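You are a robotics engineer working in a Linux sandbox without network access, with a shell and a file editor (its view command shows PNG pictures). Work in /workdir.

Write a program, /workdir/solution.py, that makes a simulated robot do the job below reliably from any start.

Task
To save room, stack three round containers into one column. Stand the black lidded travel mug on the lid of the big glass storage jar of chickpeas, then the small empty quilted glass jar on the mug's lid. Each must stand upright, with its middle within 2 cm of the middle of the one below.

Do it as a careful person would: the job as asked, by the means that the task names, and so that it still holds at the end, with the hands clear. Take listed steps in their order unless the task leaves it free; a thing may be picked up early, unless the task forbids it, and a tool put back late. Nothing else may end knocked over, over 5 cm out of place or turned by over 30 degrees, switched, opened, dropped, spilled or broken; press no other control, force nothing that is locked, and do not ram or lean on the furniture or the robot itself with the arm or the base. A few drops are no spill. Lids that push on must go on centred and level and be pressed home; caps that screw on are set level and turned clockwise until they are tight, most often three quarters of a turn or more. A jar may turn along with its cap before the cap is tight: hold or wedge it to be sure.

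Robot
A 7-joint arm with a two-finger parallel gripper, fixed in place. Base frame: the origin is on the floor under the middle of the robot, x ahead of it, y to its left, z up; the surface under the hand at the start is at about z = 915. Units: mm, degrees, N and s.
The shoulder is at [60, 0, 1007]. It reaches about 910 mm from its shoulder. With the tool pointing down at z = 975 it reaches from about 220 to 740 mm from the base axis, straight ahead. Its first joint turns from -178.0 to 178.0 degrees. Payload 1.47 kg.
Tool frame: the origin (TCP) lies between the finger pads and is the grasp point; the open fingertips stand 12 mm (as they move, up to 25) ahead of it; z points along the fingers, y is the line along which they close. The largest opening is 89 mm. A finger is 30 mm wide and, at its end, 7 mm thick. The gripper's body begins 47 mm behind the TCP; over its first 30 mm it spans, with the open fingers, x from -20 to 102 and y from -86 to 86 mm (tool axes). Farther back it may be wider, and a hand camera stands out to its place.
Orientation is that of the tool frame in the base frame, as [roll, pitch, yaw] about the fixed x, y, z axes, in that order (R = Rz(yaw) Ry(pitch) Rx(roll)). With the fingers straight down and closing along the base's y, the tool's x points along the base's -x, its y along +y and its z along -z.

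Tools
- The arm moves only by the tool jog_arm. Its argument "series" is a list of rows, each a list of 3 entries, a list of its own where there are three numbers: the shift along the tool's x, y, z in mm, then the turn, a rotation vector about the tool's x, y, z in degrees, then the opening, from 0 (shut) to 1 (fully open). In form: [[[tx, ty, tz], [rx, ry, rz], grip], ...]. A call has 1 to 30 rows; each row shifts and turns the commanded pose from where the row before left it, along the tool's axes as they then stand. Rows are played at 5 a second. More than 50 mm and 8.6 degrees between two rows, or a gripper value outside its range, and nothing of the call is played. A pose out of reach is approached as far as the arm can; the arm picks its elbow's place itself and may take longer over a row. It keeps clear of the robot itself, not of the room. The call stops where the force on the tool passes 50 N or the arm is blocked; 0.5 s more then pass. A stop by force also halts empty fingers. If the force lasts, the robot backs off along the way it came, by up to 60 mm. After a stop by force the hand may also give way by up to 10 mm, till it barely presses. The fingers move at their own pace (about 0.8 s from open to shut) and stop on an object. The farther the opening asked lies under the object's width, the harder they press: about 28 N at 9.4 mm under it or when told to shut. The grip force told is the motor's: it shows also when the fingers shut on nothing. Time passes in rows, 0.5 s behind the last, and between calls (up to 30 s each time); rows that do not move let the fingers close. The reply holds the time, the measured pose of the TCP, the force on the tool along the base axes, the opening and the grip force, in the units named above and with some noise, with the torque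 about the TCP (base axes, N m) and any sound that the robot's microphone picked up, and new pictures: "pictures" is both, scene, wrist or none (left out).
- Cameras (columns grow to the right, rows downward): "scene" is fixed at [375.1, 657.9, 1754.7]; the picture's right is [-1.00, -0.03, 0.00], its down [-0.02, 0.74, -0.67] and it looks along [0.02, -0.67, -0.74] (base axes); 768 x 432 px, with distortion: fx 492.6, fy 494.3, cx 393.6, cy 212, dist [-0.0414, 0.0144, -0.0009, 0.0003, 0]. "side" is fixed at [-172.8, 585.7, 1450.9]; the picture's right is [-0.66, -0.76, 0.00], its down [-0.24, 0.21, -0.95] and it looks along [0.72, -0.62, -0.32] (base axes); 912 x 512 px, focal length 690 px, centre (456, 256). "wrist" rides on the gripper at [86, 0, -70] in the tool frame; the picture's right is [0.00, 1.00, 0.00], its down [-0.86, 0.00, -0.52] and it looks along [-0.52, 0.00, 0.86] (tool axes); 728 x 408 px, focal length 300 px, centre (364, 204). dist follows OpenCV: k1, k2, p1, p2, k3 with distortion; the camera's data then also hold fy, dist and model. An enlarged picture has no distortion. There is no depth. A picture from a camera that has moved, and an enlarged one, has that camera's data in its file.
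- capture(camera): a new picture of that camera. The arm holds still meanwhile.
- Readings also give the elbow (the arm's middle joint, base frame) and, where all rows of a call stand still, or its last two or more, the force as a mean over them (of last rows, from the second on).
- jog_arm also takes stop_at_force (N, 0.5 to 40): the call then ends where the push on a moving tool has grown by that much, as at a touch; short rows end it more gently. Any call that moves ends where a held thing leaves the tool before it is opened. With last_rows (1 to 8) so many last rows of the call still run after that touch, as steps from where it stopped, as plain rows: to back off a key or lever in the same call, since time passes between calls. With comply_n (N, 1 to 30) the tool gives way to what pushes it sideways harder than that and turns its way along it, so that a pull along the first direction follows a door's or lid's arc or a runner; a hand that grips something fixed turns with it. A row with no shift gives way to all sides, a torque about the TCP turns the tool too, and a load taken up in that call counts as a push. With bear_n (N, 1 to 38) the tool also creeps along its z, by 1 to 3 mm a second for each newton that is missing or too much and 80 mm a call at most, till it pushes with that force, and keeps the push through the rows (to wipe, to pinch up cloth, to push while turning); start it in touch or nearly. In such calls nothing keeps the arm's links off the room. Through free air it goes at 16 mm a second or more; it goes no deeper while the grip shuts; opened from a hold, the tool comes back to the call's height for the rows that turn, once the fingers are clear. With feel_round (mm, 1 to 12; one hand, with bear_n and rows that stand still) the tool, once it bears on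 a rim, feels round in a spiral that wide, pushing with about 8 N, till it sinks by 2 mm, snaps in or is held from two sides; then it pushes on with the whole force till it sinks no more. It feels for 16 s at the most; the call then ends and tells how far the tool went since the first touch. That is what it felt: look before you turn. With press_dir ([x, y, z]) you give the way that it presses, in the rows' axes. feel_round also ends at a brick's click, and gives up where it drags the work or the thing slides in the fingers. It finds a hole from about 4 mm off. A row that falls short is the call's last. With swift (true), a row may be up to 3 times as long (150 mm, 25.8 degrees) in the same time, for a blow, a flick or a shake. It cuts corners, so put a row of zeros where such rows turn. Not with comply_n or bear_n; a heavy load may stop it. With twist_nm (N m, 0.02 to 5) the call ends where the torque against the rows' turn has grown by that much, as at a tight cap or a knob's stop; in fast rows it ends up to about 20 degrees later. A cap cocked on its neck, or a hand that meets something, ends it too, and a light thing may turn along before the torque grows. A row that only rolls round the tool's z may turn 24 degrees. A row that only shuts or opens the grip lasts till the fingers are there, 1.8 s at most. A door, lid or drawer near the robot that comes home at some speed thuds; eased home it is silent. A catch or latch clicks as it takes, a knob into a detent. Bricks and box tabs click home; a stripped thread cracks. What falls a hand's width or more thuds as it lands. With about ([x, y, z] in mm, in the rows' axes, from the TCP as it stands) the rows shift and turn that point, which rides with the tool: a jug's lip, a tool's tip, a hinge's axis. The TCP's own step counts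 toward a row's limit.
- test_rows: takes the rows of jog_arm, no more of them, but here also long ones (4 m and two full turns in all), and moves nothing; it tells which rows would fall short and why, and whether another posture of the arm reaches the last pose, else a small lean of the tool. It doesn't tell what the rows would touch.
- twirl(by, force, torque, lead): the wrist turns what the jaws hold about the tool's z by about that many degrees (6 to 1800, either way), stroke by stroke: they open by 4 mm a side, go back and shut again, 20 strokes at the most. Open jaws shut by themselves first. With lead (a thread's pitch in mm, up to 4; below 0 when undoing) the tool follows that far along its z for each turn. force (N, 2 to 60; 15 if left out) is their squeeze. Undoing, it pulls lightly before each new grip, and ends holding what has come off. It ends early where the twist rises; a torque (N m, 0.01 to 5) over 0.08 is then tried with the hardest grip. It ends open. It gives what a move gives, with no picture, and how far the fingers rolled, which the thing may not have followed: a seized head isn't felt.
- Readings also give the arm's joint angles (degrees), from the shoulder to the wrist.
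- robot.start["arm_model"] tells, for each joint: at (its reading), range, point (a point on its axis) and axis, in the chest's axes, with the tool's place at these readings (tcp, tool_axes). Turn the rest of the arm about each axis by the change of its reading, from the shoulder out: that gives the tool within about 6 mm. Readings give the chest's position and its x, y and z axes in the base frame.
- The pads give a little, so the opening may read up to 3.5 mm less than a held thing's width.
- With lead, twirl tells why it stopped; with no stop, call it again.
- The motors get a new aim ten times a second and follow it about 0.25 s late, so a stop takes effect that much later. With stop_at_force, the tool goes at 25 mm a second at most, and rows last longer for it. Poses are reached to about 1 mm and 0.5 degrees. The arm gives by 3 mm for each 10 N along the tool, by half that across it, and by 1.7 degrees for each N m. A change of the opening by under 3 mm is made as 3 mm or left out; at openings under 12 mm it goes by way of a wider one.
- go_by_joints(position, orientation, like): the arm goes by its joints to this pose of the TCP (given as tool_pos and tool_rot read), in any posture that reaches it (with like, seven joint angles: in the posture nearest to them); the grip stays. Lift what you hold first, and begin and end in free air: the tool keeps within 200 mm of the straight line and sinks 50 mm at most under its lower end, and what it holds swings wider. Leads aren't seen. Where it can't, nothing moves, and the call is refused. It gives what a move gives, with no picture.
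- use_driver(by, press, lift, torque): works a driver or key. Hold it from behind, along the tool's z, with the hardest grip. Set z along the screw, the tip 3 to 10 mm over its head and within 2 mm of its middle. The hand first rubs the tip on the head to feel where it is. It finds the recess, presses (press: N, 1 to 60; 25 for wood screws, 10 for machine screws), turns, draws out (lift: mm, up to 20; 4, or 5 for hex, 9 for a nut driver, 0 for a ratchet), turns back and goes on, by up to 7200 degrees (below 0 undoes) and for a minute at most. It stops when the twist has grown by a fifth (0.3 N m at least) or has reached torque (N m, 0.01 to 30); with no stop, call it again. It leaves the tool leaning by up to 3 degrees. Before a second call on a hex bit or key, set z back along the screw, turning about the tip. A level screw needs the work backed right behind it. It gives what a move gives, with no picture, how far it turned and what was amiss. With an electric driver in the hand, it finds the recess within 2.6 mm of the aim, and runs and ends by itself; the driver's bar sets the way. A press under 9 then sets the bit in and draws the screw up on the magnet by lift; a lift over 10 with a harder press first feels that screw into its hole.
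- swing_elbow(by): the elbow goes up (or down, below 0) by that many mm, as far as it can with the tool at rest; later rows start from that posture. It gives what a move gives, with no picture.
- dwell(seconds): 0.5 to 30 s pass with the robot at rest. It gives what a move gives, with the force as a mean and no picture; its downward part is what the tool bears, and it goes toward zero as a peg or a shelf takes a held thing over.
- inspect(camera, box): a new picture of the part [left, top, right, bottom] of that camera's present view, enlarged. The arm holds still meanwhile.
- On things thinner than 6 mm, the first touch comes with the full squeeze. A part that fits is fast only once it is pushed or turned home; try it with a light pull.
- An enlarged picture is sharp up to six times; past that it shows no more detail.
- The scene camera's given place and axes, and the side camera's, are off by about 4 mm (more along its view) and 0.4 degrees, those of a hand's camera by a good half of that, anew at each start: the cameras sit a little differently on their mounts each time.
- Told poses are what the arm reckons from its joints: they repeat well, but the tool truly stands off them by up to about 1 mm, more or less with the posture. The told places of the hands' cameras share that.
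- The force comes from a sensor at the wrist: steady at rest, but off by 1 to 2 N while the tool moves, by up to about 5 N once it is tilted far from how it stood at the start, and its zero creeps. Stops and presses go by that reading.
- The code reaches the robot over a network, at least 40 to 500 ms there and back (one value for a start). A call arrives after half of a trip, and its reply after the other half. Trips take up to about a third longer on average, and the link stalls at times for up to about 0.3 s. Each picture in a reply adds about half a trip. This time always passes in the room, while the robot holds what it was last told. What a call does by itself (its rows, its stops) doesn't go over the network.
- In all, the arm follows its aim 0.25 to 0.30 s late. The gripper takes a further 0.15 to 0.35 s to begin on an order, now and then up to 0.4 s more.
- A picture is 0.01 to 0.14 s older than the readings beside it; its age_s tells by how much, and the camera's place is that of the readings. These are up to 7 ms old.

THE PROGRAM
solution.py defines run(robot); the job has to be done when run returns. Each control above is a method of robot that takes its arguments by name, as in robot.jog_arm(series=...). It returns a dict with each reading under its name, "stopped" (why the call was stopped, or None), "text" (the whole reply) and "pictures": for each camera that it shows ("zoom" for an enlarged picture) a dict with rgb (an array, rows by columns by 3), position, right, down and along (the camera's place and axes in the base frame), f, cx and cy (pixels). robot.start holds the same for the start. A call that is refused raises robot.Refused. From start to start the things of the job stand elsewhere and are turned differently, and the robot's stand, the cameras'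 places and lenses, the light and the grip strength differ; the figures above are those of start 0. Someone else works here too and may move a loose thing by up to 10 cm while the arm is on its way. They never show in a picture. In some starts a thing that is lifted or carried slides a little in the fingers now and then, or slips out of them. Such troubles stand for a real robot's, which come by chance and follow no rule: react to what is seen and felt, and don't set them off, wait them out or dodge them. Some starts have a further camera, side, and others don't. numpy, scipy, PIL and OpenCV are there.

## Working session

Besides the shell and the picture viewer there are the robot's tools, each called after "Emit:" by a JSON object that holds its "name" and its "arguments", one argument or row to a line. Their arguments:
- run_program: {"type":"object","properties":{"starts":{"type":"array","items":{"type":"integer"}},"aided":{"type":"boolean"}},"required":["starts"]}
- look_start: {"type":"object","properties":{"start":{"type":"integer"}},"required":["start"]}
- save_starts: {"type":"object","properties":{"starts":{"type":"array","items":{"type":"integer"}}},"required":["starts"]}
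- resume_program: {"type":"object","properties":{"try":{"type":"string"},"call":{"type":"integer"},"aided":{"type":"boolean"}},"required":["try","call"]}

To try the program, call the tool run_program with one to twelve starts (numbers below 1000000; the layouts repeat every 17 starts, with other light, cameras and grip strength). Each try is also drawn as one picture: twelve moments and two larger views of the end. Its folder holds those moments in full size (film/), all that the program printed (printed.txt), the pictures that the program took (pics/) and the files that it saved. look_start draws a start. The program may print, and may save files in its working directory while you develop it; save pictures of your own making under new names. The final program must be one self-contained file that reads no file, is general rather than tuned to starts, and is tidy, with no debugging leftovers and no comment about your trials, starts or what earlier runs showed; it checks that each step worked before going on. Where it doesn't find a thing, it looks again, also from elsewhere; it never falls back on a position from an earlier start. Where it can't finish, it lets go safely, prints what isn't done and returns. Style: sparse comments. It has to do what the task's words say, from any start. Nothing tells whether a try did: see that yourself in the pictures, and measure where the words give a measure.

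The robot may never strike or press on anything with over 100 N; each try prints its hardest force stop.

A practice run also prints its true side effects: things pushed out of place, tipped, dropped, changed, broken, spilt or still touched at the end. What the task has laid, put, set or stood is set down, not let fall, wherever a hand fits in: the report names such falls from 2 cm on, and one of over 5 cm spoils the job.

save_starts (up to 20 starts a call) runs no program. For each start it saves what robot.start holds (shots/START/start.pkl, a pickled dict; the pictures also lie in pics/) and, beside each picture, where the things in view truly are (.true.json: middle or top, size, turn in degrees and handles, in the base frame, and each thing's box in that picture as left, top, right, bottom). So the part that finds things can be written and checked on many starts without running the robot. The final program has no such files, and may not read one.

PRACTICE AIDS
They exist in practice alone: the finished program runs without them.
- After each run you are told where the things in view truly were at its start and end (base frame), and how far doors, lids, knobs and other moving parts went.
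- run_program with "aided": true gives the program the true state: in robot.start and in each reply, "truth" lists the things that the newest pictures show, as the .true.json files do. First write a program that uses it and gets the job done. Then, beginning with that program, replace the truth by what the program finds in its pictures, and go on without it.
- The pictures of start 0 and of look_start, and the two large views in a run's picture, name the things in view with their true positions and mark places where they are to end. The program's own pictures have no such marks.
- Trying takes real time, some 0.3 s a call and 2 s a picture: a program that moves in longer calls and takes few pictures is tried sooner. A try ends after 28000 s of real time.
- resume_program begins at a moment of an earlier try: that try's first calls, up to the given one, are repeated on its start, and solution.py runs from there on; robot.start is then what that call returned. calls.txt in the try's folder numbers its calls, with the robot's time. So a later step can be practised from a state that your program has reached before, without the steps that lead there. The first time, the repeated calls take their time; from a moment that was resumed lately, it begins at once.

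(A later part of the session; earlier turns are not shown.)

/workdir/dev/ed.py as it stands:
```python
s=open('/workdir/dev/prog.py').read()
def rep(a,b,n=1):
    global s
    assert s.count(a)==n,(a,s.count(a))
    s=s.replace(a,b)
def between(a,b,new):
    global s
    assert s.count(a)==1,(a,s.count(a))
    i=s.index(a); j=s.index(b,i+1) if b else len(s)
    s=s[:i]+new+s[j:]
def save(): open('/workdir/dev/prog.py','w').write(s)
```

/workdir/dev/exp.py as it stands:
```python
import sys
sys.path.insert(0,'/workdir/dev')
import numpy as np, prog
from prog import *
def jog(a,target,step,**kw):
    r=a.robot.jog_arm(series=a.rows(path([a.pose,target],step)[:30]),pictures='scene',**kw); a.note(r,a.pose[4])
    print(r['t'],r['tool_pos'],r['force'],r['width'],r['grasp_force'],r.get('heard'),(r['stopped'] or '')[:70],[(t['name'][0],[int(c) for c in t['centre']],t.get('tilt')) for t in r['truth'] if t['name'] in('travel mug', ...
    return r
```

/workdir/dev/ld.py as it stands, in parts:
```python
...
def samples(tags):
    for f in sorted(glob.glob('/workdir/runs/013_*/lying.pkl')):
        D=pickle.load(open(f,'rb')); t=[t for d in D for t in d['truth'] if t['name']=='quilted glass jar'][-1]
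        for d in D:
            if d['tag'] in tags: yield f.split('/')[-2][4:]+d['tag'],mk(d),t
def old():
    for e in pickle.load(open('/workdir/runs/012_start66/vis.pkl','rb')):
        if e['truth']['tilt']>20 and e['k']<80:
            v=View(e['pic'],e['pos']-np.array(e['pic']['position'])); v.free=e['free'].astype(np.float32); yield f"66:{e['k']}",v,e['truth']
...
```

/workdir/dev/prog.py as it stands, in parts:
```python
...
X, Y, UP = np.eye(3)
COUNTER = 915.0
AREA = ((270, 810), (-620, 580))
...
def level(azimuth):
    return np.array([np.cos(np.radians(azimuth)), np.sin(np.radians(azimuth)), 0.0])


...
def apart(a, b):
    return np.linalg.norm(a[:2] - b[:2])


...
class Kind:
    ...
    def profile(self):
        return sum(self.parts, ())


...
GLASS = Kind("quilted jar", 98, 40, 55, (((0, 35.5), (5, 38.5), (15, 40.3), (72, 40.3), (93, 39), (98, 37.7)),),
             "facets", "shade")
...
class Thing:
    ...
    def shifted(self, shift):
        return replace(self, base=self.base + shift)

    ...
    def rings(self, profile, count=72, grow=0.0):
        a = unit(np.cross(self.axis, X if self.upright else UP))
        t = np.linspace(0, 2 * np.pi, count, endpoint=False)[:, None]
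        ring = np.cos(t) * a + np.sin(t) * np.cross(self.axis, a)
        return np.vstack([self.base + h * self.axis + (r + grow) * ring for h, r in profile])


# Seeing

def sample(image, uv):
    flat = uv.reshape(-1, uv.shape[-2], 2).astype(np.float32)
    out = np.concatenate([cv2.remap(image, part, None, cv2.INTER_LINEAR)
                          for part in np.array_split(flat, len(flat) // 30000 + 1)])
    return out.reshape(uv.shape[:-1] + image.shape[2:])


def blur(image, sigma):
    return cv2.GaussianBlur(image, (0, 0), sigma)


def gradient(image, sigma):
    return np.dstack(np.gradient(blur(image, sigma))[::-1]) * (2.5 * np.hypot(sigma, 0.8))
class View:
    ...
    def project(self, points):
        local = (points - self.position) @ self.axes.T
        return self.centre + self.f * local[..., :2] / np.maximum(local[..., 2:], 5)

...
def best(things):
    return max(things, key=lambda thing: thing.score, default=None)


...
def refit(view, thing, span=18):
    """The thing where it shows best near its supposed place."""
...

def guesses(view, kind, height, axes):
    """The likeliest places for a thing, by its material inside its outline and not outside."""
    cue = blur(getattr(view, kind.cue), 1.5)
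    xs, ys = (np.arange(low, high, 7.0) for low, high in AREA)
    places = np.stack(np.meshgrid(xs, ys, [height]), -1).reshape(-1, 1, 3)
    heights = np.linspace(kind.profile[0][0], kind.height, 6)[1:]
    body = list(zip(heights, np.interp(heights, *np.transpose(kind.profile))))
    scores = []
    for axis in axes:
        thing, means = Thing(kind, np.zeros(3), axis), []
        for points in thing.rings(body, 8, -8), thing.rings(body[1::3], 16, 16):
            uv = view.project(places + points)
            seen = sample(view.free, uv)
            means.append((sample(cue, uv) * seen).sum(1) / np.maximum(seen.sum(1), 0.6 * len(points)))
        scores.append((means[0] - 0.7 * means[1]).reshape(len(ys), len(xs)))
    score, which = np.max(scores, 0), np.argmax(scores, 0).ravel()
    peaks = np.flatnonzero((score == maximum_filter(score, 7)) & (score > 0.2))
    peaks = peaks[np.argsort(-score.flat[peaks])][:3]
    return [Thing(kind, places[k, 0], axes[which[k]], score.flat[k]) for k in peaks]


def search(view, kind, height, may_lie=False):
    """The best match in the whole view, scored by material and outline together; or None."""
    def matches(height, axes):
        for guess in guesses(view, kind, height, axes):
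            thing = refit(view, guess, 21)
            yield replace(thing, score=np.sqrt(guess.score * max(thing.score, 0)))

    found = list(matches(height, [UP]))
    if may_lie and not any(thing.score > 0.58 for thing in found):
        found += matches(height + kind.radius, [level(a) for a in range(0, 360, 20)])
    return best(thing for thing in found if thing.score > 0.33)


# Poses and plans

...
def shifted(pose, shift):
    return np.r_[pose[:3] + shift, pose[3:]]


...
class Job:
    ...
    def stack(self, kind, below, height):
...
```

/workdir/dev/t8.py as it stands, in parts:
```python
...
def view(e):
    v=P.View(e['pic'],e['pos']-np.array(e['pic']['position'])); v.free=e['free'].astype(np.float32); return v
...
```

View /tmp/v.png

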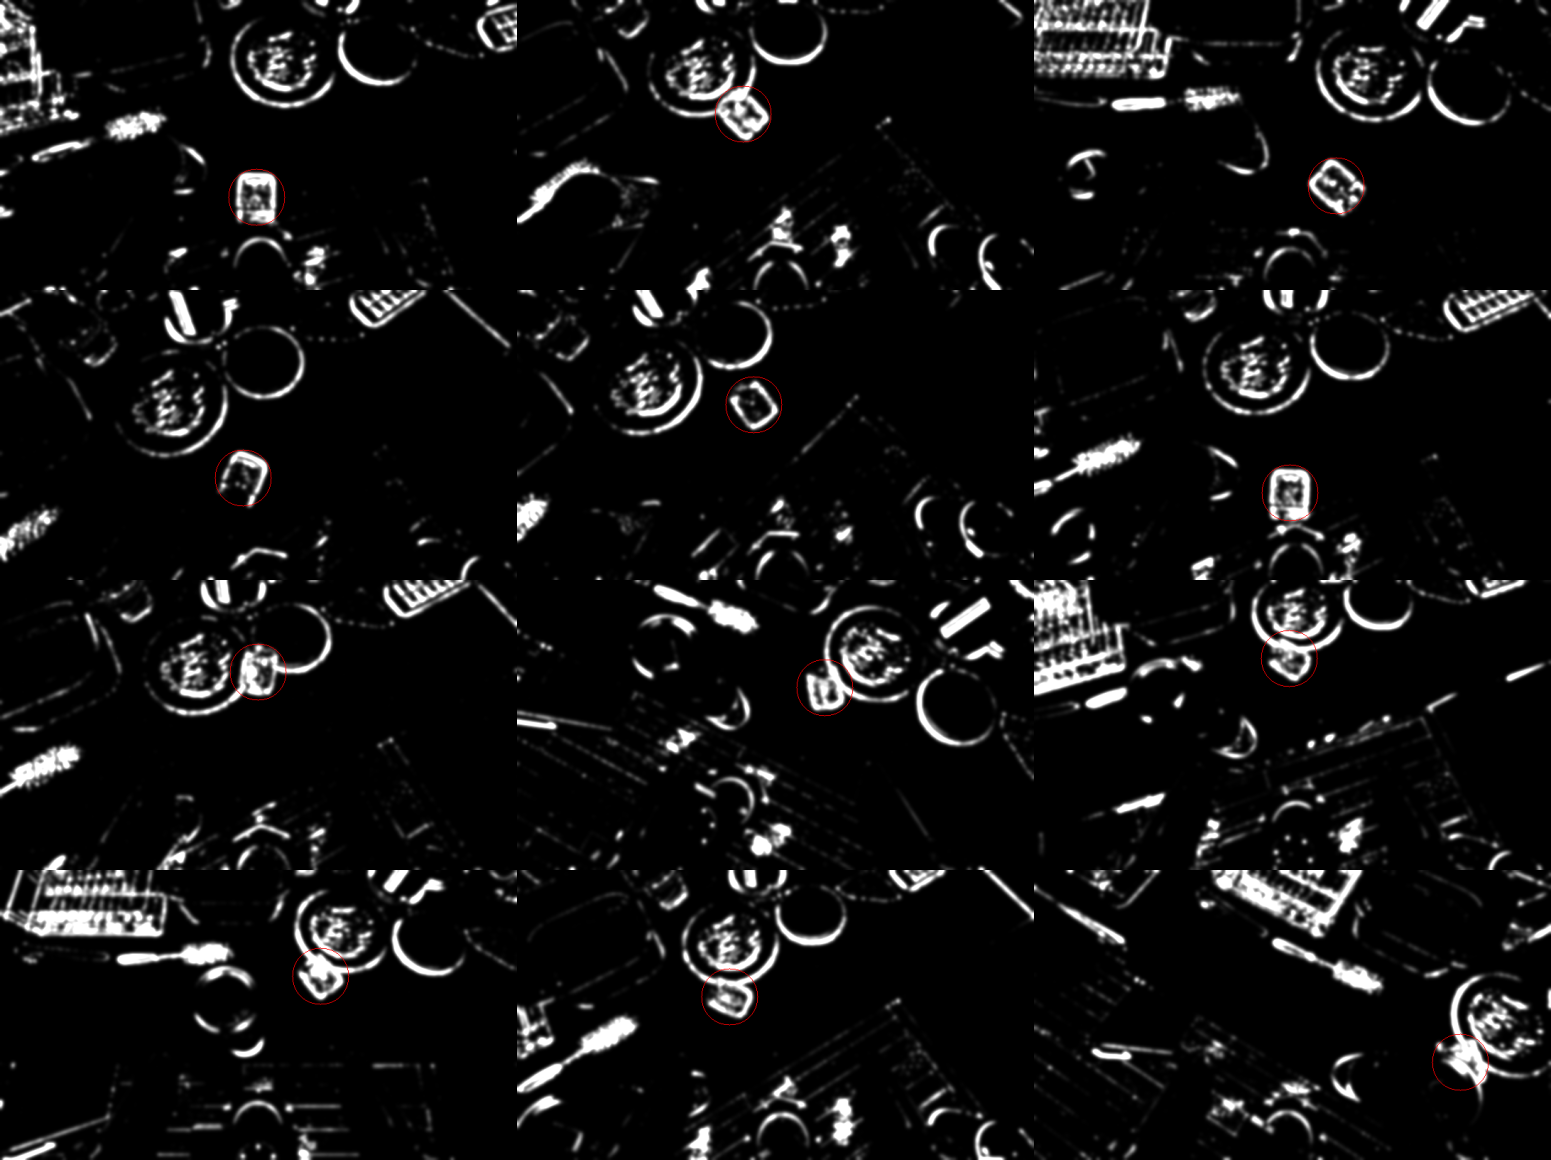

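```bash
cd /workdir/dev; python - <<'E'
from ed import *
rep('''        return np.vstack([self.base + h * self.axis + (r + grow) * ring for h, r in profile])
''','''        return np.vstack([self.base + h * self.axis + (r + grow) * ring for h, r in profile])

    def patch(self, heights, offsets):
        """A level grid of points through the axis of a lying thing."""
        side = np.cross(UP, self.axis)
        return np.array([self.base + h * self.axis + s * side for h in heights for s in offsets])

    def probes(self):
        """Points that show just inside the thing, and points that show beside it."""
        height, radius = self.kind.height, self.kind.radius
        if self.upright:
            heights = np.linspace(self.kind.profile[0][0], height, 6)[1:]
            body = list(zip(heights, np.interp(heights, *np.transpose(self.kind.profile))))
            return self.rings(body, 8, -8), self.rings(body[1::3], 16, 16)
        return [np.vstack([self.patch(np.linspace(-grow, height + grow, 8), (-radius - grow, radius + grow)),
                           self.patch((-grow, height + grow), np.linspace(-25, 25, 4))]) for grow in (-4, 20)]
''')
between("def guesses(","# Poses and plans",'''def guesses(view, kind, height, axes):
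    """The likeliest places for a thing's middle, by its material inside its outline and not outside."""
    cue = blur(getattr(view, kind.cue), 1.5)
    xs, ys = (np.arange(low, high, 7.0) for low, high in AREA)
    places = np.stack(np.meshgrid(xs, ys, [height]), -1).reshape(-1, 1, 3)
    things, scores = [Thing(kind, -axis * kind.height / 2, axis) for axis in axes], []
    for thing in things:
        means = []
        for points in thing.probes():
            uv = view.project(places + points)
            seen = sample(view.free, uv)
            means.append((sample(cue, uv) * seen).sum(1) / np.maximum(seen.sum(1), 0.6 * len(points)))
        scores.append((means[0] - 0.7 * means[1]).reshape(len(ys), len(xs)))
    score, which = np.max(scores, 0), np.argmax(scores, 0).ravel()
    peaks = np.flatnonzero((score == maximum_filter(score, 11)) & (score > 0.2))
    peaks = peaks[np.argsort(-score.flat[peaks])][:3]
    return [replace(things[which[k]].shifted(places[k, 0]), score=score.flat[k]) for k in peaks]


def search(view, kind, floors, may_lie=False):
    """The best match in the whole view, scored by material and outline together; or None."""
    def matches(height, axes):
        for guess in guesses(view, kind, height, axes):
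            thing = refit(view, guess, 21)
            yield replace(thing, score=np.sqrt(guess.score * max(thing.score, 0)))

    found = [thing for floor in floors for thing in matches(floor + kind.height / 2, [UP])]
    if may_lie and not any(thing.score > 0.58 for thing in found):
        found += matches(COUNTER + kind.radius, [level(a) for a in range(0, 180, 12)])
    return best(thing for thing in found if thing.score > 0.33)


''')
save()
E
cat > t9.py <<'E'
from ld import *
for n,v,t in [*samples(('far','over','over59')),*old()]:
    G=guesses(v,GLASS,955,[level(a) for a in range(0,180,12)]); U=guesses(v,GLASS,964,[UP])
    c=np.array(t['centre']); f=lambda G:[(round(apart(r.middle,c)),round(float(g.score),2),round(float(r.score),2),round(float(np.sqrt(g.score*max(r.score,0))),2)) for g in G for r in [refit(v,g,21)]]
    print(n,t['tilt'],f(G),'|',f(U)[:2])
E
time python t9.py
```

```text
start0far 89 [(1, 0.78, 0.45, 0.59), (308, 0.67, 0.12, 0.29), (439, 0.53, 0.24, 0.35)] | [(16, 0.54, 0.19, 0.32), (298, 0.54, 0.09, 0.23)]
start0over 89 [(2, 0.78, 0.54, 0.65), (647, 0.58, 0.19, 0.33), (448, 0.56, 0.28, 0.4)] | [(5, 0.46, 0.24, 0.33), (651, 0.36, 0.02, 0.08)]
start0over59 89 [(1, 0.76, 0.43, 0.57), (315, 0.63, 0.12, 0.27), (654, 0.56, 0.16, 0.3)] | [(286, 0.55, 0.11, 0.25), (15, 0.54, 0.21, 0.34)]
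start1far 75 [(1, 0.78, 0.26, 0.45), (424, 0.56, 0.11, 0.24), (524, 0.51, 0.17, 0.29)] | [(6, 0.43, 0.11, 0.22), (354, 0.41, -0.01, 0.0)]
start1over 75 [(1, 0.86, 0.41, 0.59), (398, 0.63, 0.11, 0.26), (322, 0.42, 0.21, 0.3)] | [(17, 0.61, 0.18, 0.33), (384, 0.5, 0.06, 0.18)]
start1over59 75 [(3, 0.87, 0.34, 0.54), (392, 0.65, 0.12, 0.28), (628, 0.57, 0.16, 0.3)] | [(15, 0.7, 0.27, 0.44), (391, 0.35, 0.08, 0.16)]
start10far 89 [(2, 0.8, 0.44, 0.59), (345, 0.56, 0.13, 0.27), (580, 0.45, 0.07, 0.18)] | [(315, 0.46, 0.12, 0.24), (17, 0.35, 0.13, 0.21)]
start10over 89 [(2, 0.75, 0.51, 0.62), (671, 0.59, 0.19, 0.33), (671, 0.58, 0.19, 0.33)] | [(6, 0.48, 0.15, 0.27), (673, 0.4, 0.03, 0.11)]
start10over59 89 [(2, 0.74, 0.45, 0.58), (347, 0.57, 0.1, 0.24), (535, 0.43, 0.15, 0.25)] | [(15, 0.62, 0.19, 0.34), (313, 0.44, 0.05, 0.14)]
start2far 89 [(1, 0.61, 0.41, 0.5), (456, 0.55, 0.14, 0.28), (240, 0.39, 0.07, 0.16)] | [(17, 0.48, 0.17, 0.29), (418, 0.34, 0.09, 0.18)]
start2over 89 [(2, 0.63, 0.44, 0.53), (256, 0.46, 0.09, 0.21), (605, 0.39, 0.11, 0.21)] | [(7, 0.43, 0.23, 0.31), (434, 0.33, 0.02, 0.09)]
start2over59 89 [(1, 0.56, 0.42, 0.48), (610, 0.34, 0.1, 0.19), (442, 0.31, 0.1, 0.18)] | [(16, 0.5, 0.19, 0.31), (430, 0.25, 0.04, 0.1)]
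start3far 89 [(2, 0.71, 0.37, 0.51), (586, 0.5, 0.09, 0.22), (289, 0.49, 0.13, 0.25)] | [(572, 0.41, 0.06, 0.16), (273, 0.35, 0.08, 0.16)]
start3over 89 [(2, 0.69, 0.34, 0.49), (546, 0.47, 0.09, 0.2), (605, 0.44, 0.12, 0.23)] | [(12, 0.41, 0.14, 0.24), (571, 0.41, 0.07, 0.17)]
start3over59 89 [(556, 0.78, 0.15, 0.34), (1, 0.75, 0.49, 0.61), (244, 0.36, 0.15, 0.23)] | [(15, 0.56, 0.22, 0.35), (593, 0.47, 0.08, 0.2)]
start7far 89 [(2, 0.85, 0.41, 0.59), (288, 0.45, 0.06, 0.17), (581, 0.43, 0.12, 0.23)] | [(17, 0.55, 0.21, 0.34), (415, 0.39, 0.03, 0.11)]
start7over 89 [(3, 0.83, 0.52, 0.66), (590, 0.63, 0.17, 0.33), (547, 0.5, 0.25, 0.35)] | [(2, 0.52, 0.26, 0.37), (446, 0.37, 0.02, 0.1)]
start7over59 89 [(4, 0.79, 0.42, 0.58), (364, 0.5, 0.11, 0.23), (576, 0.46, 0.1, 0.21)] | [(7, 0.61, 0.22, 0.36), (424, 0.43, 0.04, 0.12)]
start8far 77 [(8, 0.72, 0.26, 0.44), (71, 0.49, 0.01, 0.06), (188, 0.47, 0.09, 0.2)] | [(5, 0.43, 0.18, 0.28), (493, 0.41, 0.05, 0.14)]
start8over 77 [(8, 0.69, 0.23, 0.4), (522, 0.69, 0.17, 0.34), (8, 0.45, 0.17, 0.27)] | [(474, 0.48, 0.09, 0.21), (13, 0.46, 0.15, 0.26)]
start8over59 77 [(1, 0.75, 0.26, 0.44), (489, 0.7, 0.12, 0.29), (634, 0.42, 0.13, 0.24)] | [(15, 0.63, 0.17, 0.33), (478, 0.54, 0.09, 0.22)]
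66:58 89 [(2, 0.77, 0.36, 0.52), (520, 0.64, 0.23, 0.38), (477, 0.58, 0.24, 0.37)] | [(18, 0.5, 0.16, 0.28), (314, 0.47, 0.07, 0.18)]
66:60 89 [(5, 0.67, 0.36, 0.49), (681, 0.64, 0.15, 0.31), (541, 0.58, 0.09, 0.22)] | [(709, 0.52, 0.05, 0.16), (122, 0.34, 0.02, 0.09)]
66:62 89 [(3, 0.71, 0.39, 0.53), (695, 0.63, 0.1, 0.25), (763, 0.62, 0.1, 0.24)] | [(293, 0.47, 0.12, 0.23), (14, 0.43, 0.15, 0.26)]
66:64 89 [(4, 0.74, 0.34, 0.5), (496, 0.6, 0.33, 0.44), (510, 0.54, 0.22, 0.35)] | [(303, 0.46, 0.06, 0.16), (16, 0.44, 0.13, 0.24)]
66:66 89 [(4, 0.64, 0.25, 0.4), (743, 0.6, 0.12, 0.27), (565, 0.59, 0.13, 0.28)] | [(724, 0.48, 0.02, 0.09), (305, 0.45, 0.03, 0.12)]
66:68 89 [(2, 0.78, 0.48, 0.61), (327, 0.71, 0.17, 0.35), (562, 0.55, 0.14, 0.28)] | [(693, 0.64, 0.06, 0.19), (12, 0.56, 0.15, 0.29)]
66:70 89 [(555, 0.6, 0.16, 0.31), (658, 0.54, 0.13, 0.26), (1, 0.51, 0.33, 0.41)] | [(338, 0.46, 0.07, 0.18), (600, 0.46, 0.0, 0.05)]
66:72 89 [(17, 0.74, 0.31, 0.48), (160, 0.53, 0.07, 0.2), (277, 0.47, 0.09, 0.21)] | [(338, 0.45, 0.02, 0.1), (11, 0.39, 0.14, 0.23)]
66:74 89 [(687, 0.65, 0.11, 0.27), (549, 0.63, 0.17, 0.33), (812, 0.57, 0.15, 0.29)] | [(542, 0.45, 0.07, 0.18), (363, 0.44, 0.04, 0.14)]
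real	0m30.918s
user	0m31.214s
sys	0m1.512s
```

```bash
cd /workdir; ls; ls dev; ls runs | tail -30; wc -l dev/prog.py; cat solution.py | head -40
```

```text
dev
pics
runs
shots
solution.py
start0
__pycache__
data.py
ed.py
exp.py
g.py
kin.py
ld.py
lying.py
mont.py
probe.py
prof.py
prog.py
replay.py
s2.py
show.py
slips.py
t1.py
t2.py
t3.py
t4.py
t5.py
t6.py
t7.py
t8.py
t9.py
v1.py
vis.py
wm.py
wrap.py
014_start16
014_start25
014_start3
014_start30
014_start47
014_start62
014_start64
014_start66
015_start16
015_start25
015_start3
015_start30
015_start47
015_start62
015_start64
015_start66
016_start115
016_start16
016_start25
016_start3
016_start30
016_start47
016_start62
016_start64
016_start66
016_start76
017_start76
018_start16
019_start76
020_start16
747 dev/prog.py
import sys
sys.path.insert(0,'/workdir/dev')
from exp import *
def run(robot):
    a=Arm(robot); a.pose[4]=azimuth_of(a.axes[:,1])+90
    T=robot.capture(camera='scene')['truth']; print([t for t in T if t['name'] in('lid','travel mug')])
    m=np.array([t for t in T if t['name']=='travel mug'][0]['centre'])
    a.move(at_height(a.pose,1200)); a.fingers(0.0)
    p=np.r_[m[:2],1090,50,a.pose[4]]; p=shifted(p,-tool_axes(p)@[-15,0,25])
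    a.move(shifted(p,60*UP)); jog(a,shifted(p,25*UP),10)
    for f in 20,30:
        r=jog(a,shifted(p,-15*UP),1.5,stop_at_force=f); print('   depth',a.pose[2]-p[2])
        jog(a,shifted(p,15*UP),10)
    r=robot.jog_arm(series=[[[0,0,0],[0,0,0],0]]*10,bear_n=20,feel_round=8,press_dir=(-UP@a.axes).tolist(),pictures='scene'); a.note(r,a.pose[4]); print(r['text'])
    jog(a,shifted(p,60*UP),10)
```

```bash
cd /workdir; sed -n 1,420p dev/prog.py
```

```text
"""Stand the travel mug on the storage jar, and the quilted jar on the mug.

Things are found in the hand camera's pictures by laying their round profiles on the edges seen.
A pose is (x, y, z, pitch, heading): the fingers point that far below the level, camera on top.
"""
import copy
import itertools
from dataclasses import dataclass, replace
from functools import cached_property

import cv2
import numpy as np
from scipy.ndimage import maximum_filter
from scipy.spatial.transform import Rotation

X, Y, UP = np.eye(3)
COUNTER = 915.0
AREA = ((270, 810), (-620, 580))
LOOKOUTS = ((500, 0), (500, -260), (500, 260), (660, -130), (660, 130), (400, -440), (400, 440))
SHOULDER = np.array([60.0, 0.0, 1007.0])
CAMERA_AT, CAMERA_DIP = np.array([86.0, 0.0, -70.0]), 31  # in the tool frame
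PALM = 42  # free room behind the TCP
CENTRED, ALLOWED = 9, 20
ATTEMPTS = 8

# Balls (x, y, z, radius) in the tool frame that cover the open hand; the last is the wrist.
HAND = np.array([(x, side * y, z, r) for side in (-1, 1) for x, y, z, r in (
    (8, 47, 4, 8), (-8, 47, 4, 8), (8, 50, -10, 9), (-8, 50, -10, 9), (8, 54, -25, 11), (-8, 54, -25, 11),
    (0, 64, -40, 14), (0, 73, -58, 14), (0, 60, -80, 16), (0, 35, -70, 26), (0, 25, -105, 36))]
    + [(86, 0, -72, 28), (-48, 0, -115, 32), (0, 0, -145, 45), (0, 0, -190, 48), (0, 0, -245, 55),
       (-76, 0, -247, 70)], float)


class Retry(Exception):
    """A step did not work, and is worth another try."""


class Stuck(Exception):
    """The job cannot go on."""


def unit(v):
    return v / np.linalg.norm(v, axis=-1, keepdims=True)


def level(azimuth):
    return np.array([np.cos(np.radians(azimuth)), np.sin(np.radians(azimuth)), 0.0])


def azimuth_of(v, near=0.0):
    return near + (np.degrees(np.arctan2(v[1], v[0])) - near + 180) % 360 - 180


def apart(a, b):
    return np.linalg.norm(a[:2] - b[:2])


# Things

@dataclass(frozen=True)
class Kind:
    name: str
    height: float
    radius: float
    hold: float  # the best height for the fingers
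    parts: tuple  # convex pieces of the profile that shows, as (height, radius) pairs
    cue: str
    edge: str

    @property
    def profile(self):
        return sum(self.parts, ())


JAR = Kind("storage jar", 180, 50, 0, (((164, 50), (178.5, 50), (180, 48.5)),), "wood", "wood")
MUG = Kind("travel mug", 175, 41, 134, (((0, 32), (2, 33.3), (62, 34.3)),
                                        ((62, 34.3), (82, 39), (153, 40.7), (167, 40.7), (175, 36.5))), "black", "shade")
GLASS = Kind("quilted jar", 98, 40, 55, (((0, 35.5), (5, 38.5), (15, 40.3), (72, 40.3), (93, 39), (98, 37.7)),),
             "facets", "shade")


@dataclass
class Thing:
    kind: Kind
    base: np.ndarray
    axis: np.ndarray
    score: float = 0.0

    @property
    def top(self):
        return self.base + self.kind.height * self.axis

    @property
    def middle(self):
        return (self.base + self.top) / 2

    @property
    def upright(self):
        return self.axis[2] > 0.9

    def shifted(self, shift):
        return replace(self, base=self.base + shift)

    def swung(self, degrees):
        axis = level(azimuth_of(self.axis) + degrees)
        return replace(self, base=self.middle - axis * self.kind.height / 2, axis=axis)

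    def rings(self, profile, count=72, grow=0.0):
        a = unit(np.cross(self.axis, X if self.upright else UP))
        t = np.linspace(0, 2 * np.pi, count, endpoint=False)[:, None]
        ring = np.cos(t) * a + np.sin(t) * np.cross(self.axis, a)
        return np.vstack([self.base + h * self.axis + (r + grow) * ring for h, r in profile])

    def patch(self, heights, offsets):
        """A level grid of points through the axis of a lying thing."""
        side = np.cross(UP, self.axis)
        return np.array([self.base + h * self.axis + s * side for h in heights for s in offsets])

    def probes(self):
        """Points that show just inside the thing, and points that show beside it."""
        height, radius = self.kind.height, self.kind.radius
        if self.upright:
            heights = np.linspace(self.kind.profile[0][0], height, 6)[1:]
            body = list(zip(heights, np.interp(heights, *np.transpose(self.kind.profile))))
            return self.rings(body, 8, -8), self.rings(body[1::3], 16, 16)
        return [np.vstack([self.patch(np.linspace(-grow, height + grow, 8), (-radius - grow, radius + grow)),
                           self.patch((-grow, height + grow), np.linspace(-25, 25, 4))]) for grow in (-4, 20)]


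# Seeing

def sample(image, uv):
    flat = uv.reshape(-1, uv.shape[-2], 2).astype(np.float32)
    out = np.concatenate([cv2.remap(image, part, None, cv2.INTER_LINEAR)
                          for part in np.array_split(flat, len(flat) // 30000 + 1)])
    return out.reshape(uv.shape[:-1] + image.shape[2:])


def blur(image, sigma):
    return cv2.GaussianBlur(image, (0, 0), sigma)


def gradient(image, sigma):
    return np.dstack(np.gradient(blur(image, sigma))[::-1]) * (2.5 * np.hypot(sigma, 0.8))


class View:
    """A picture, its camera, and maps of how much each pixel looks like each material."""

    def __init__(self, picture, offset=0.0):
        self.rgb = picture["rgb"].astype(np.float32) + 4
        self.position = np.array(picture["position"]) + offset
        self.axes = np.array([picture["right"], picture["down"], picture["along"]])
        self.f, self.centre = picture["f"], np.array([picture["cx"], picture["cy"]]) - 0.5
        self.grey = self.rgb.mean(2)
        self.shade = -np.log(self.grey)
        low, high = np.percentile(self.grey, [55, 90])
        self.white = np.median(self.rgb[(self.grey >= low) & (self.grey <= high)], axis=0)
        self.free = np.zeros_like(self.grey)
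        self.free[3:-3, 3:-3] = 1

    def project(self, points):
        local = (points - self.position) @ self.axes.T
        return self.centre + self.f * local[..., :2] / np.maximum(local[..., 2:], 5)

    def behind(self, bodies):
        """The same view, less what these convex bodies hide."""
        view = copy.copy(self)
        view.free = self.free.copy()
        for points in bodies:
            cv2.fillConvexPoly(view.free, cv2.convexHull(self.project(points).astype(np.int32)), 0)
        return view

    @cached_property
    def tint(self):
        r, g, b = cv2.split(np.log(blur(self.rgb, 0.8) / self.white))
        return (r + g) / 2 - b, r - g

    @cached_property
    def wood(self):
        yellow, red = self.tint
        return np.clip((yellow - 0.6 * np.maximum(red - 0.5 * yellow, 0)) / 0.5, 0, 1)

    @cached_property
    def black(self):
        return np.clip((0.62 - self.grey / self.white.mean()) / 0.17, 0, 1)

    @cached_property
    def facets(self):
        grey = blur(self.grey, 0.6)
        closed = cv2.morphologyEx(grey, cv2.MORPH_CLOSE, np.ones((7, 7)))
        lines = np.clip((closed - grey) / self.white.mean() / 0.1 - 0.4, 0, 1)
        plain = np.clip(2 - np.hypot(*self.tint) / 0.1, 0, 1)
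        return np.clip(2.5 * blur(lines * plain, 2.5), 0, 1)


def outline(view, thing):
    """Points on the thing's silhouette, and their outward normals in the picture."""
    hulls = []
    for part in thing.kind.parts:
        points = thing.rings(part)
        uv = view.project(points).astype(np.float32)
        order = cv2.convexHull(uv, returnPoints=False)[:, 0]
        hulls.append((points[order], uv[order]))
    found = []
    for points, uv in hulls:
        step = np.roll(uv, -1, 0) - uv
        length = np.r_[0, np.cumsum(np.linalg.norm(step, axis=1))]
        at = np.arange(0, length[-1], max(2.5, length[-1] / 160))
        k = np.searchsorted(length, at, "right") - 1
        share = ((at - length[k]) / (length[k + 1] - length[k]))[:, None]
        spots = points[k] + share * (np.roll(points, -1, 0) - points)[k]
        normals = unit(step[k][:, ::-1] * [1, -1])
        keep = [all(cv2.pointPolygonTest(other, tuple(p), False) < 0 for _, other in hulls if other is not uv)
                for p in view.project(spots) + normals]
        found.append(np.hstack([spots, normals])[keep])
    found = np.vstack(found)
    return found[:, :3], found[:, 3:]


def edge_support(view, slope, points, normals, gap):
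    """How well the picture's edges agree with each of many outlines."""
    def soft(v):
        return v / (v + 0.15)

    uv = view.project(points)
    seen, g = sample(view.free, uv), sample(slope, uv)
    across = -(g * normals).sum(-1)
    along = np.abs(g[..., 0] * normals[:, 1] - g[..., 1] * normals[:, 0])
    beyond = np.abs((sample(slope, uv + gap * normals) * normals).sum(-1))
    value = soft(np.maximum(across - along, 0)) - 0.5 * soft(beyond)
    return (value * seen).sum(-1) / np.maximum(seen.sum(-1), 0.4 * len(normals))


def align(view, cue, silhouette, span, ways, play=0.0):
    """The shift along the ways, up to span, that lays a silhouette on a cue's edges; and its score."""
    reach = 7 if len(ways) < 3 else 5
    grid = np.array(list(itertools.product(range(-reach, reach + 1), repeat=len(ways))))
    shift, step = np.zeros(3), span / reach
    while True:
        points, normals = silhouette(shift)
        if len(points) < 10:
            return shift, 0.0
        scale = view.f / np.linalg.norm(points - view.position, axis=1).mean()
        sigma = max(0.7, max(0.5 * step, play) * scale)
        shifts = step * grid @ np.array(ways)
        score = edge_support(view, gradient(cue, sigma), points + shifts[:, None], normals, 2 + 2.5 * sigma)
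        shift = shift + shifts[score.argmax()]
        if step < 0.3:
            return shift, score.max()
        step /= 3


def camera_offset(view, tcp, axes, width):
    """How far the camera sits from its told place (tool axes), judged by the open fingers."""
    w, tip = width / 2, 11.5
    edges = [((12, w, tip), (-12, w, tip)), ((-15, w, 8), (-15, w, -20)),
             ((15, w + 6, tip), (15, w + 3, tip)), ((15, w + 7, 0), (15, w + 7, 9))]
    points, normals = [], []
    for side, ends in itertools.product((-1, 1), edges):
        line = tcp + (np.linspace(*ends, 12) * [1, side, 1]) @ axes.T
        du, dv = unit(view.project(line[-1]) - view.project(line[0]))
        points.extend(line)
        normals.extend([(-side * dv, side * du)] * len(line))
    shift, score = align(view, view.shade, lambda by: (np.array(points) + by, np.array(normals)), 7, axes.T)
    return -shift @ axes, score


def best(things):
    return max(things, key=lambda thing: thing.score, default=None)


def fit(view, thing, span):
    shift, score = align(view, getattr(view, thing.kind.edge),
                         lambda by: outline(view, thing.shifted(by)), span, (X, Y), play=1.2)
    return replace(thing.shifted(shift), score=score)


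def refit(view, thing, span=18):
    """The thing where it shows best near its supposed place."""
    if thing.upright:
        return fit(view, thing, span)
    for swings in (0, 180), (-16, -8, 0, 8, 16), (-4, -2, 0, 2, 4):
        thing = best(fit(view, thing.swung(swing), span) for swing in swings)
    return thing


def guesses(view, kind, height, axes):
    """The likeliest places for a thing's middle, by its material inside its outline and not outside."""
    cue = blur(getattr(view, kind.cue), 1.5)
    xs, ys = (np.arange(low, high, 7.0) for low, high in AREA)
    places = np.stack(np.meshgrid(xs, ys, [height]), -1).reshape(-1, 1, 3)
    things, scores = [Thing(kind, -axis * kind.height / 2, axis) for axis in axes], []
    for thing in things:
        means = []
        for points in thing.probes():
            uv = view.project(places + points)
            seen = sample(view.free, uv)
            means.append((sample(cue, uv) * seen).sum(1) / np.maximum(seen.sum(1), 0.6 * len(points)))
        scores.append((means[0] - 0.7 * means[1]).reshape(len(ys), len(xs)))
    score, which = np.max(scores, 0), np.argmax(scores, 0).ravel()
    peaks = np.flatnonzero((score == maximum_filter(score, 11)) & (score > 0.2))
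    peaks = peaks[np.argsort(-score.flat[peaks])][:3]
    return [replace(things[which[k]].shifted(places[k, 0]), score=score.flat[k]) for k in peaks]


def search(view, kind, floors, may_lie=False):
    """The best match in the whole view, scored by material and outline together; or None."""
    def matches(height, axes):
        for guess in guesses(view, kind, height, axes):
            thing = refit(view, guess, 21)
            yield replace(thing, score=np.sqrt(guess.score * max(thing.score, 0)))

    found = [thing for floor in floors for thing in matches(floor + kind.height / 2, [UP])]
    if may_lie and not any(thing.score > 0.58 for thing in found):
        found += matches(COUNTER + kind.radius, [level(a) for a in range(0, 180, 12)])
    return best(thing for thing in found if thing.score > 0.33)


# Poses and plans

def tool_axes(pose):
    pitch, ahead = np.radians(pose[3]), level(pose[4])
    x = np.sin(pitch) * ahead + np.cos(pitch) * UP
    z = np.cos(pitch) * ahead - np.sin(pitch) * UP
    return np.column_stack([x, level(pose[4] - 90), z])


def radial(point):
    return azimuth_of(point[:3] - SHOULDER)


def shifted(pose, shift):
    return np.r_[pose[:3] + shift, pose[3:]]


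def backed(pose, distance):
    return shifted(pose, -distance * tool_axes(pose)[:, 2])


def at_height(pose, height):
    return np.r_[pose[:2], height, pose[3:]]


def drawn_in(pose, radius):
    return shifted(pose, -level(radial(pose)) * max(apart(pose, SHOULDER) - radius, 0))


def aimed(point, height, pitch, aside=0.0):
    """The pose at this height from which the camera sees a point, so far aside in the picture."""
    pose = np.r_[point, pitch, radial(point)]
    camera = tool_axes(pose) @ CAMERA_AT
    sight = tool_axes(np.r_[point, max(pitch + CAMERA_DIP, 58), pose[4]]) @ [0, aside, 1]
    return shifted(pose, sight * (height + camera[2] - point[2]) / sight[2] - camera)


def strain(pose):
    """How much too near the shoulder, or too far from it, the wrist is at or just behind a pose."""
    reaches = [np.linalg.norm(backed(pose, distance)[:3] - SHOULDER) for distance in (247, 347)]
    return max(330 - min(reaches), max(reaches) - 680, 0)


def path(poses, step, swing=6.0):
    """Evenly spaced poses from the first one, which is left out, through the others."""
    points = []
    for a, b in zip(poses, poses[1:]):
        count = max(np.linalg.norm((b - a)[:3]) / step, np.linalg.norm((b - a)[3:]) / swing, 1)
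        points.extend(np.linspace(a, b, int(np.ceil(count)) + 1)[1:])
    return points


def clearance(poses, balls, obstacles):
    """The least gap between the hand or forearm and the upright obstacles along a way."""
    spots = np.array([pose[:3] + balls[:, :3] @ tool_axes(pose).T for pose in path(poses, 40, 20)])
    forearm = np.linspace(spots[:, -1], SHOULDER + 270 * UP, 8, axis=1)
    spots, radii = np.hstack([spots, forearm]), np.r_[balls[:, 3], [70] * 8]
    gaps = [np.inf]
    for thing in obstacles:
        beside = np.linalg.norm((spots - thing.base)[..., :2], axis=-1) - thing.kind.radius
        above = spots[..., 2] - thing.top[2]
        gaps.append((np.hypot(np.maximum(beside, 0), np.maximum(above, 0)) - radii).min())
    return min(gaps)


@dataclass(frozen=True)
class Grip:
    """A hold on a thing's upper end, with the fingers leaning toward its base."""
    kind: Kind
    lean: float
    short: float = 0.0  # the TCP stays this far short of the thing's axis

    @cached_property
    def hang(self):
        """How far the TCP is from the base; the palm has to clear the top."""
        lean = np.radians(max(self.lean, 1))
        clear = [h - (PALM - (r - self.short) * np.cos(lean)) / np.sin(lean) for h, r in self.kind.profile]
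        return max(self.kind.hold, *clear)

    def standing(self, base, heading):
        return np.r_[base + self.hang * UP - self.short * level(heading), self.lean, heading]

    def hover(self, support):
        """A height at which the thing clears a support, however far it has slid in the fingers."""
        return support.top[2] + self.kind.height + 22

    def resting(self, support, side):
        """The pose that stands the thing on a support, with the hand turned to one side if need be."""
        swings = range(30 if self.lean < 30 else 0, 76, 15)  # a level hand straight ahead would flip the wrist
        poses = [self.standing(support.top, radial(support.top) + side * swing) for swing in swings]
        return poses[np.argmin([strain(pose) + 0.2 * swing for pose, swing in zip(poses, swings)])]

    def pose(self, thing, heading):
        if thing.upright:
            return self.standing(thing.base, heading)
        tcp = thing.base + self.hang * thing.axis + self.short * UP
        return np.r_[tcp, 90 + self.lean, azimuth_of(thing.axis, heading)]

    def held(self, pose):
        axes, lean = tool_axes(pose), np.radians(self.lean)
        axis, inward = axes @ [np.cos(lean), 0, -np.sin(lean)], axes @ [np.sin(lean), 0, np.cos(lean)]
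```

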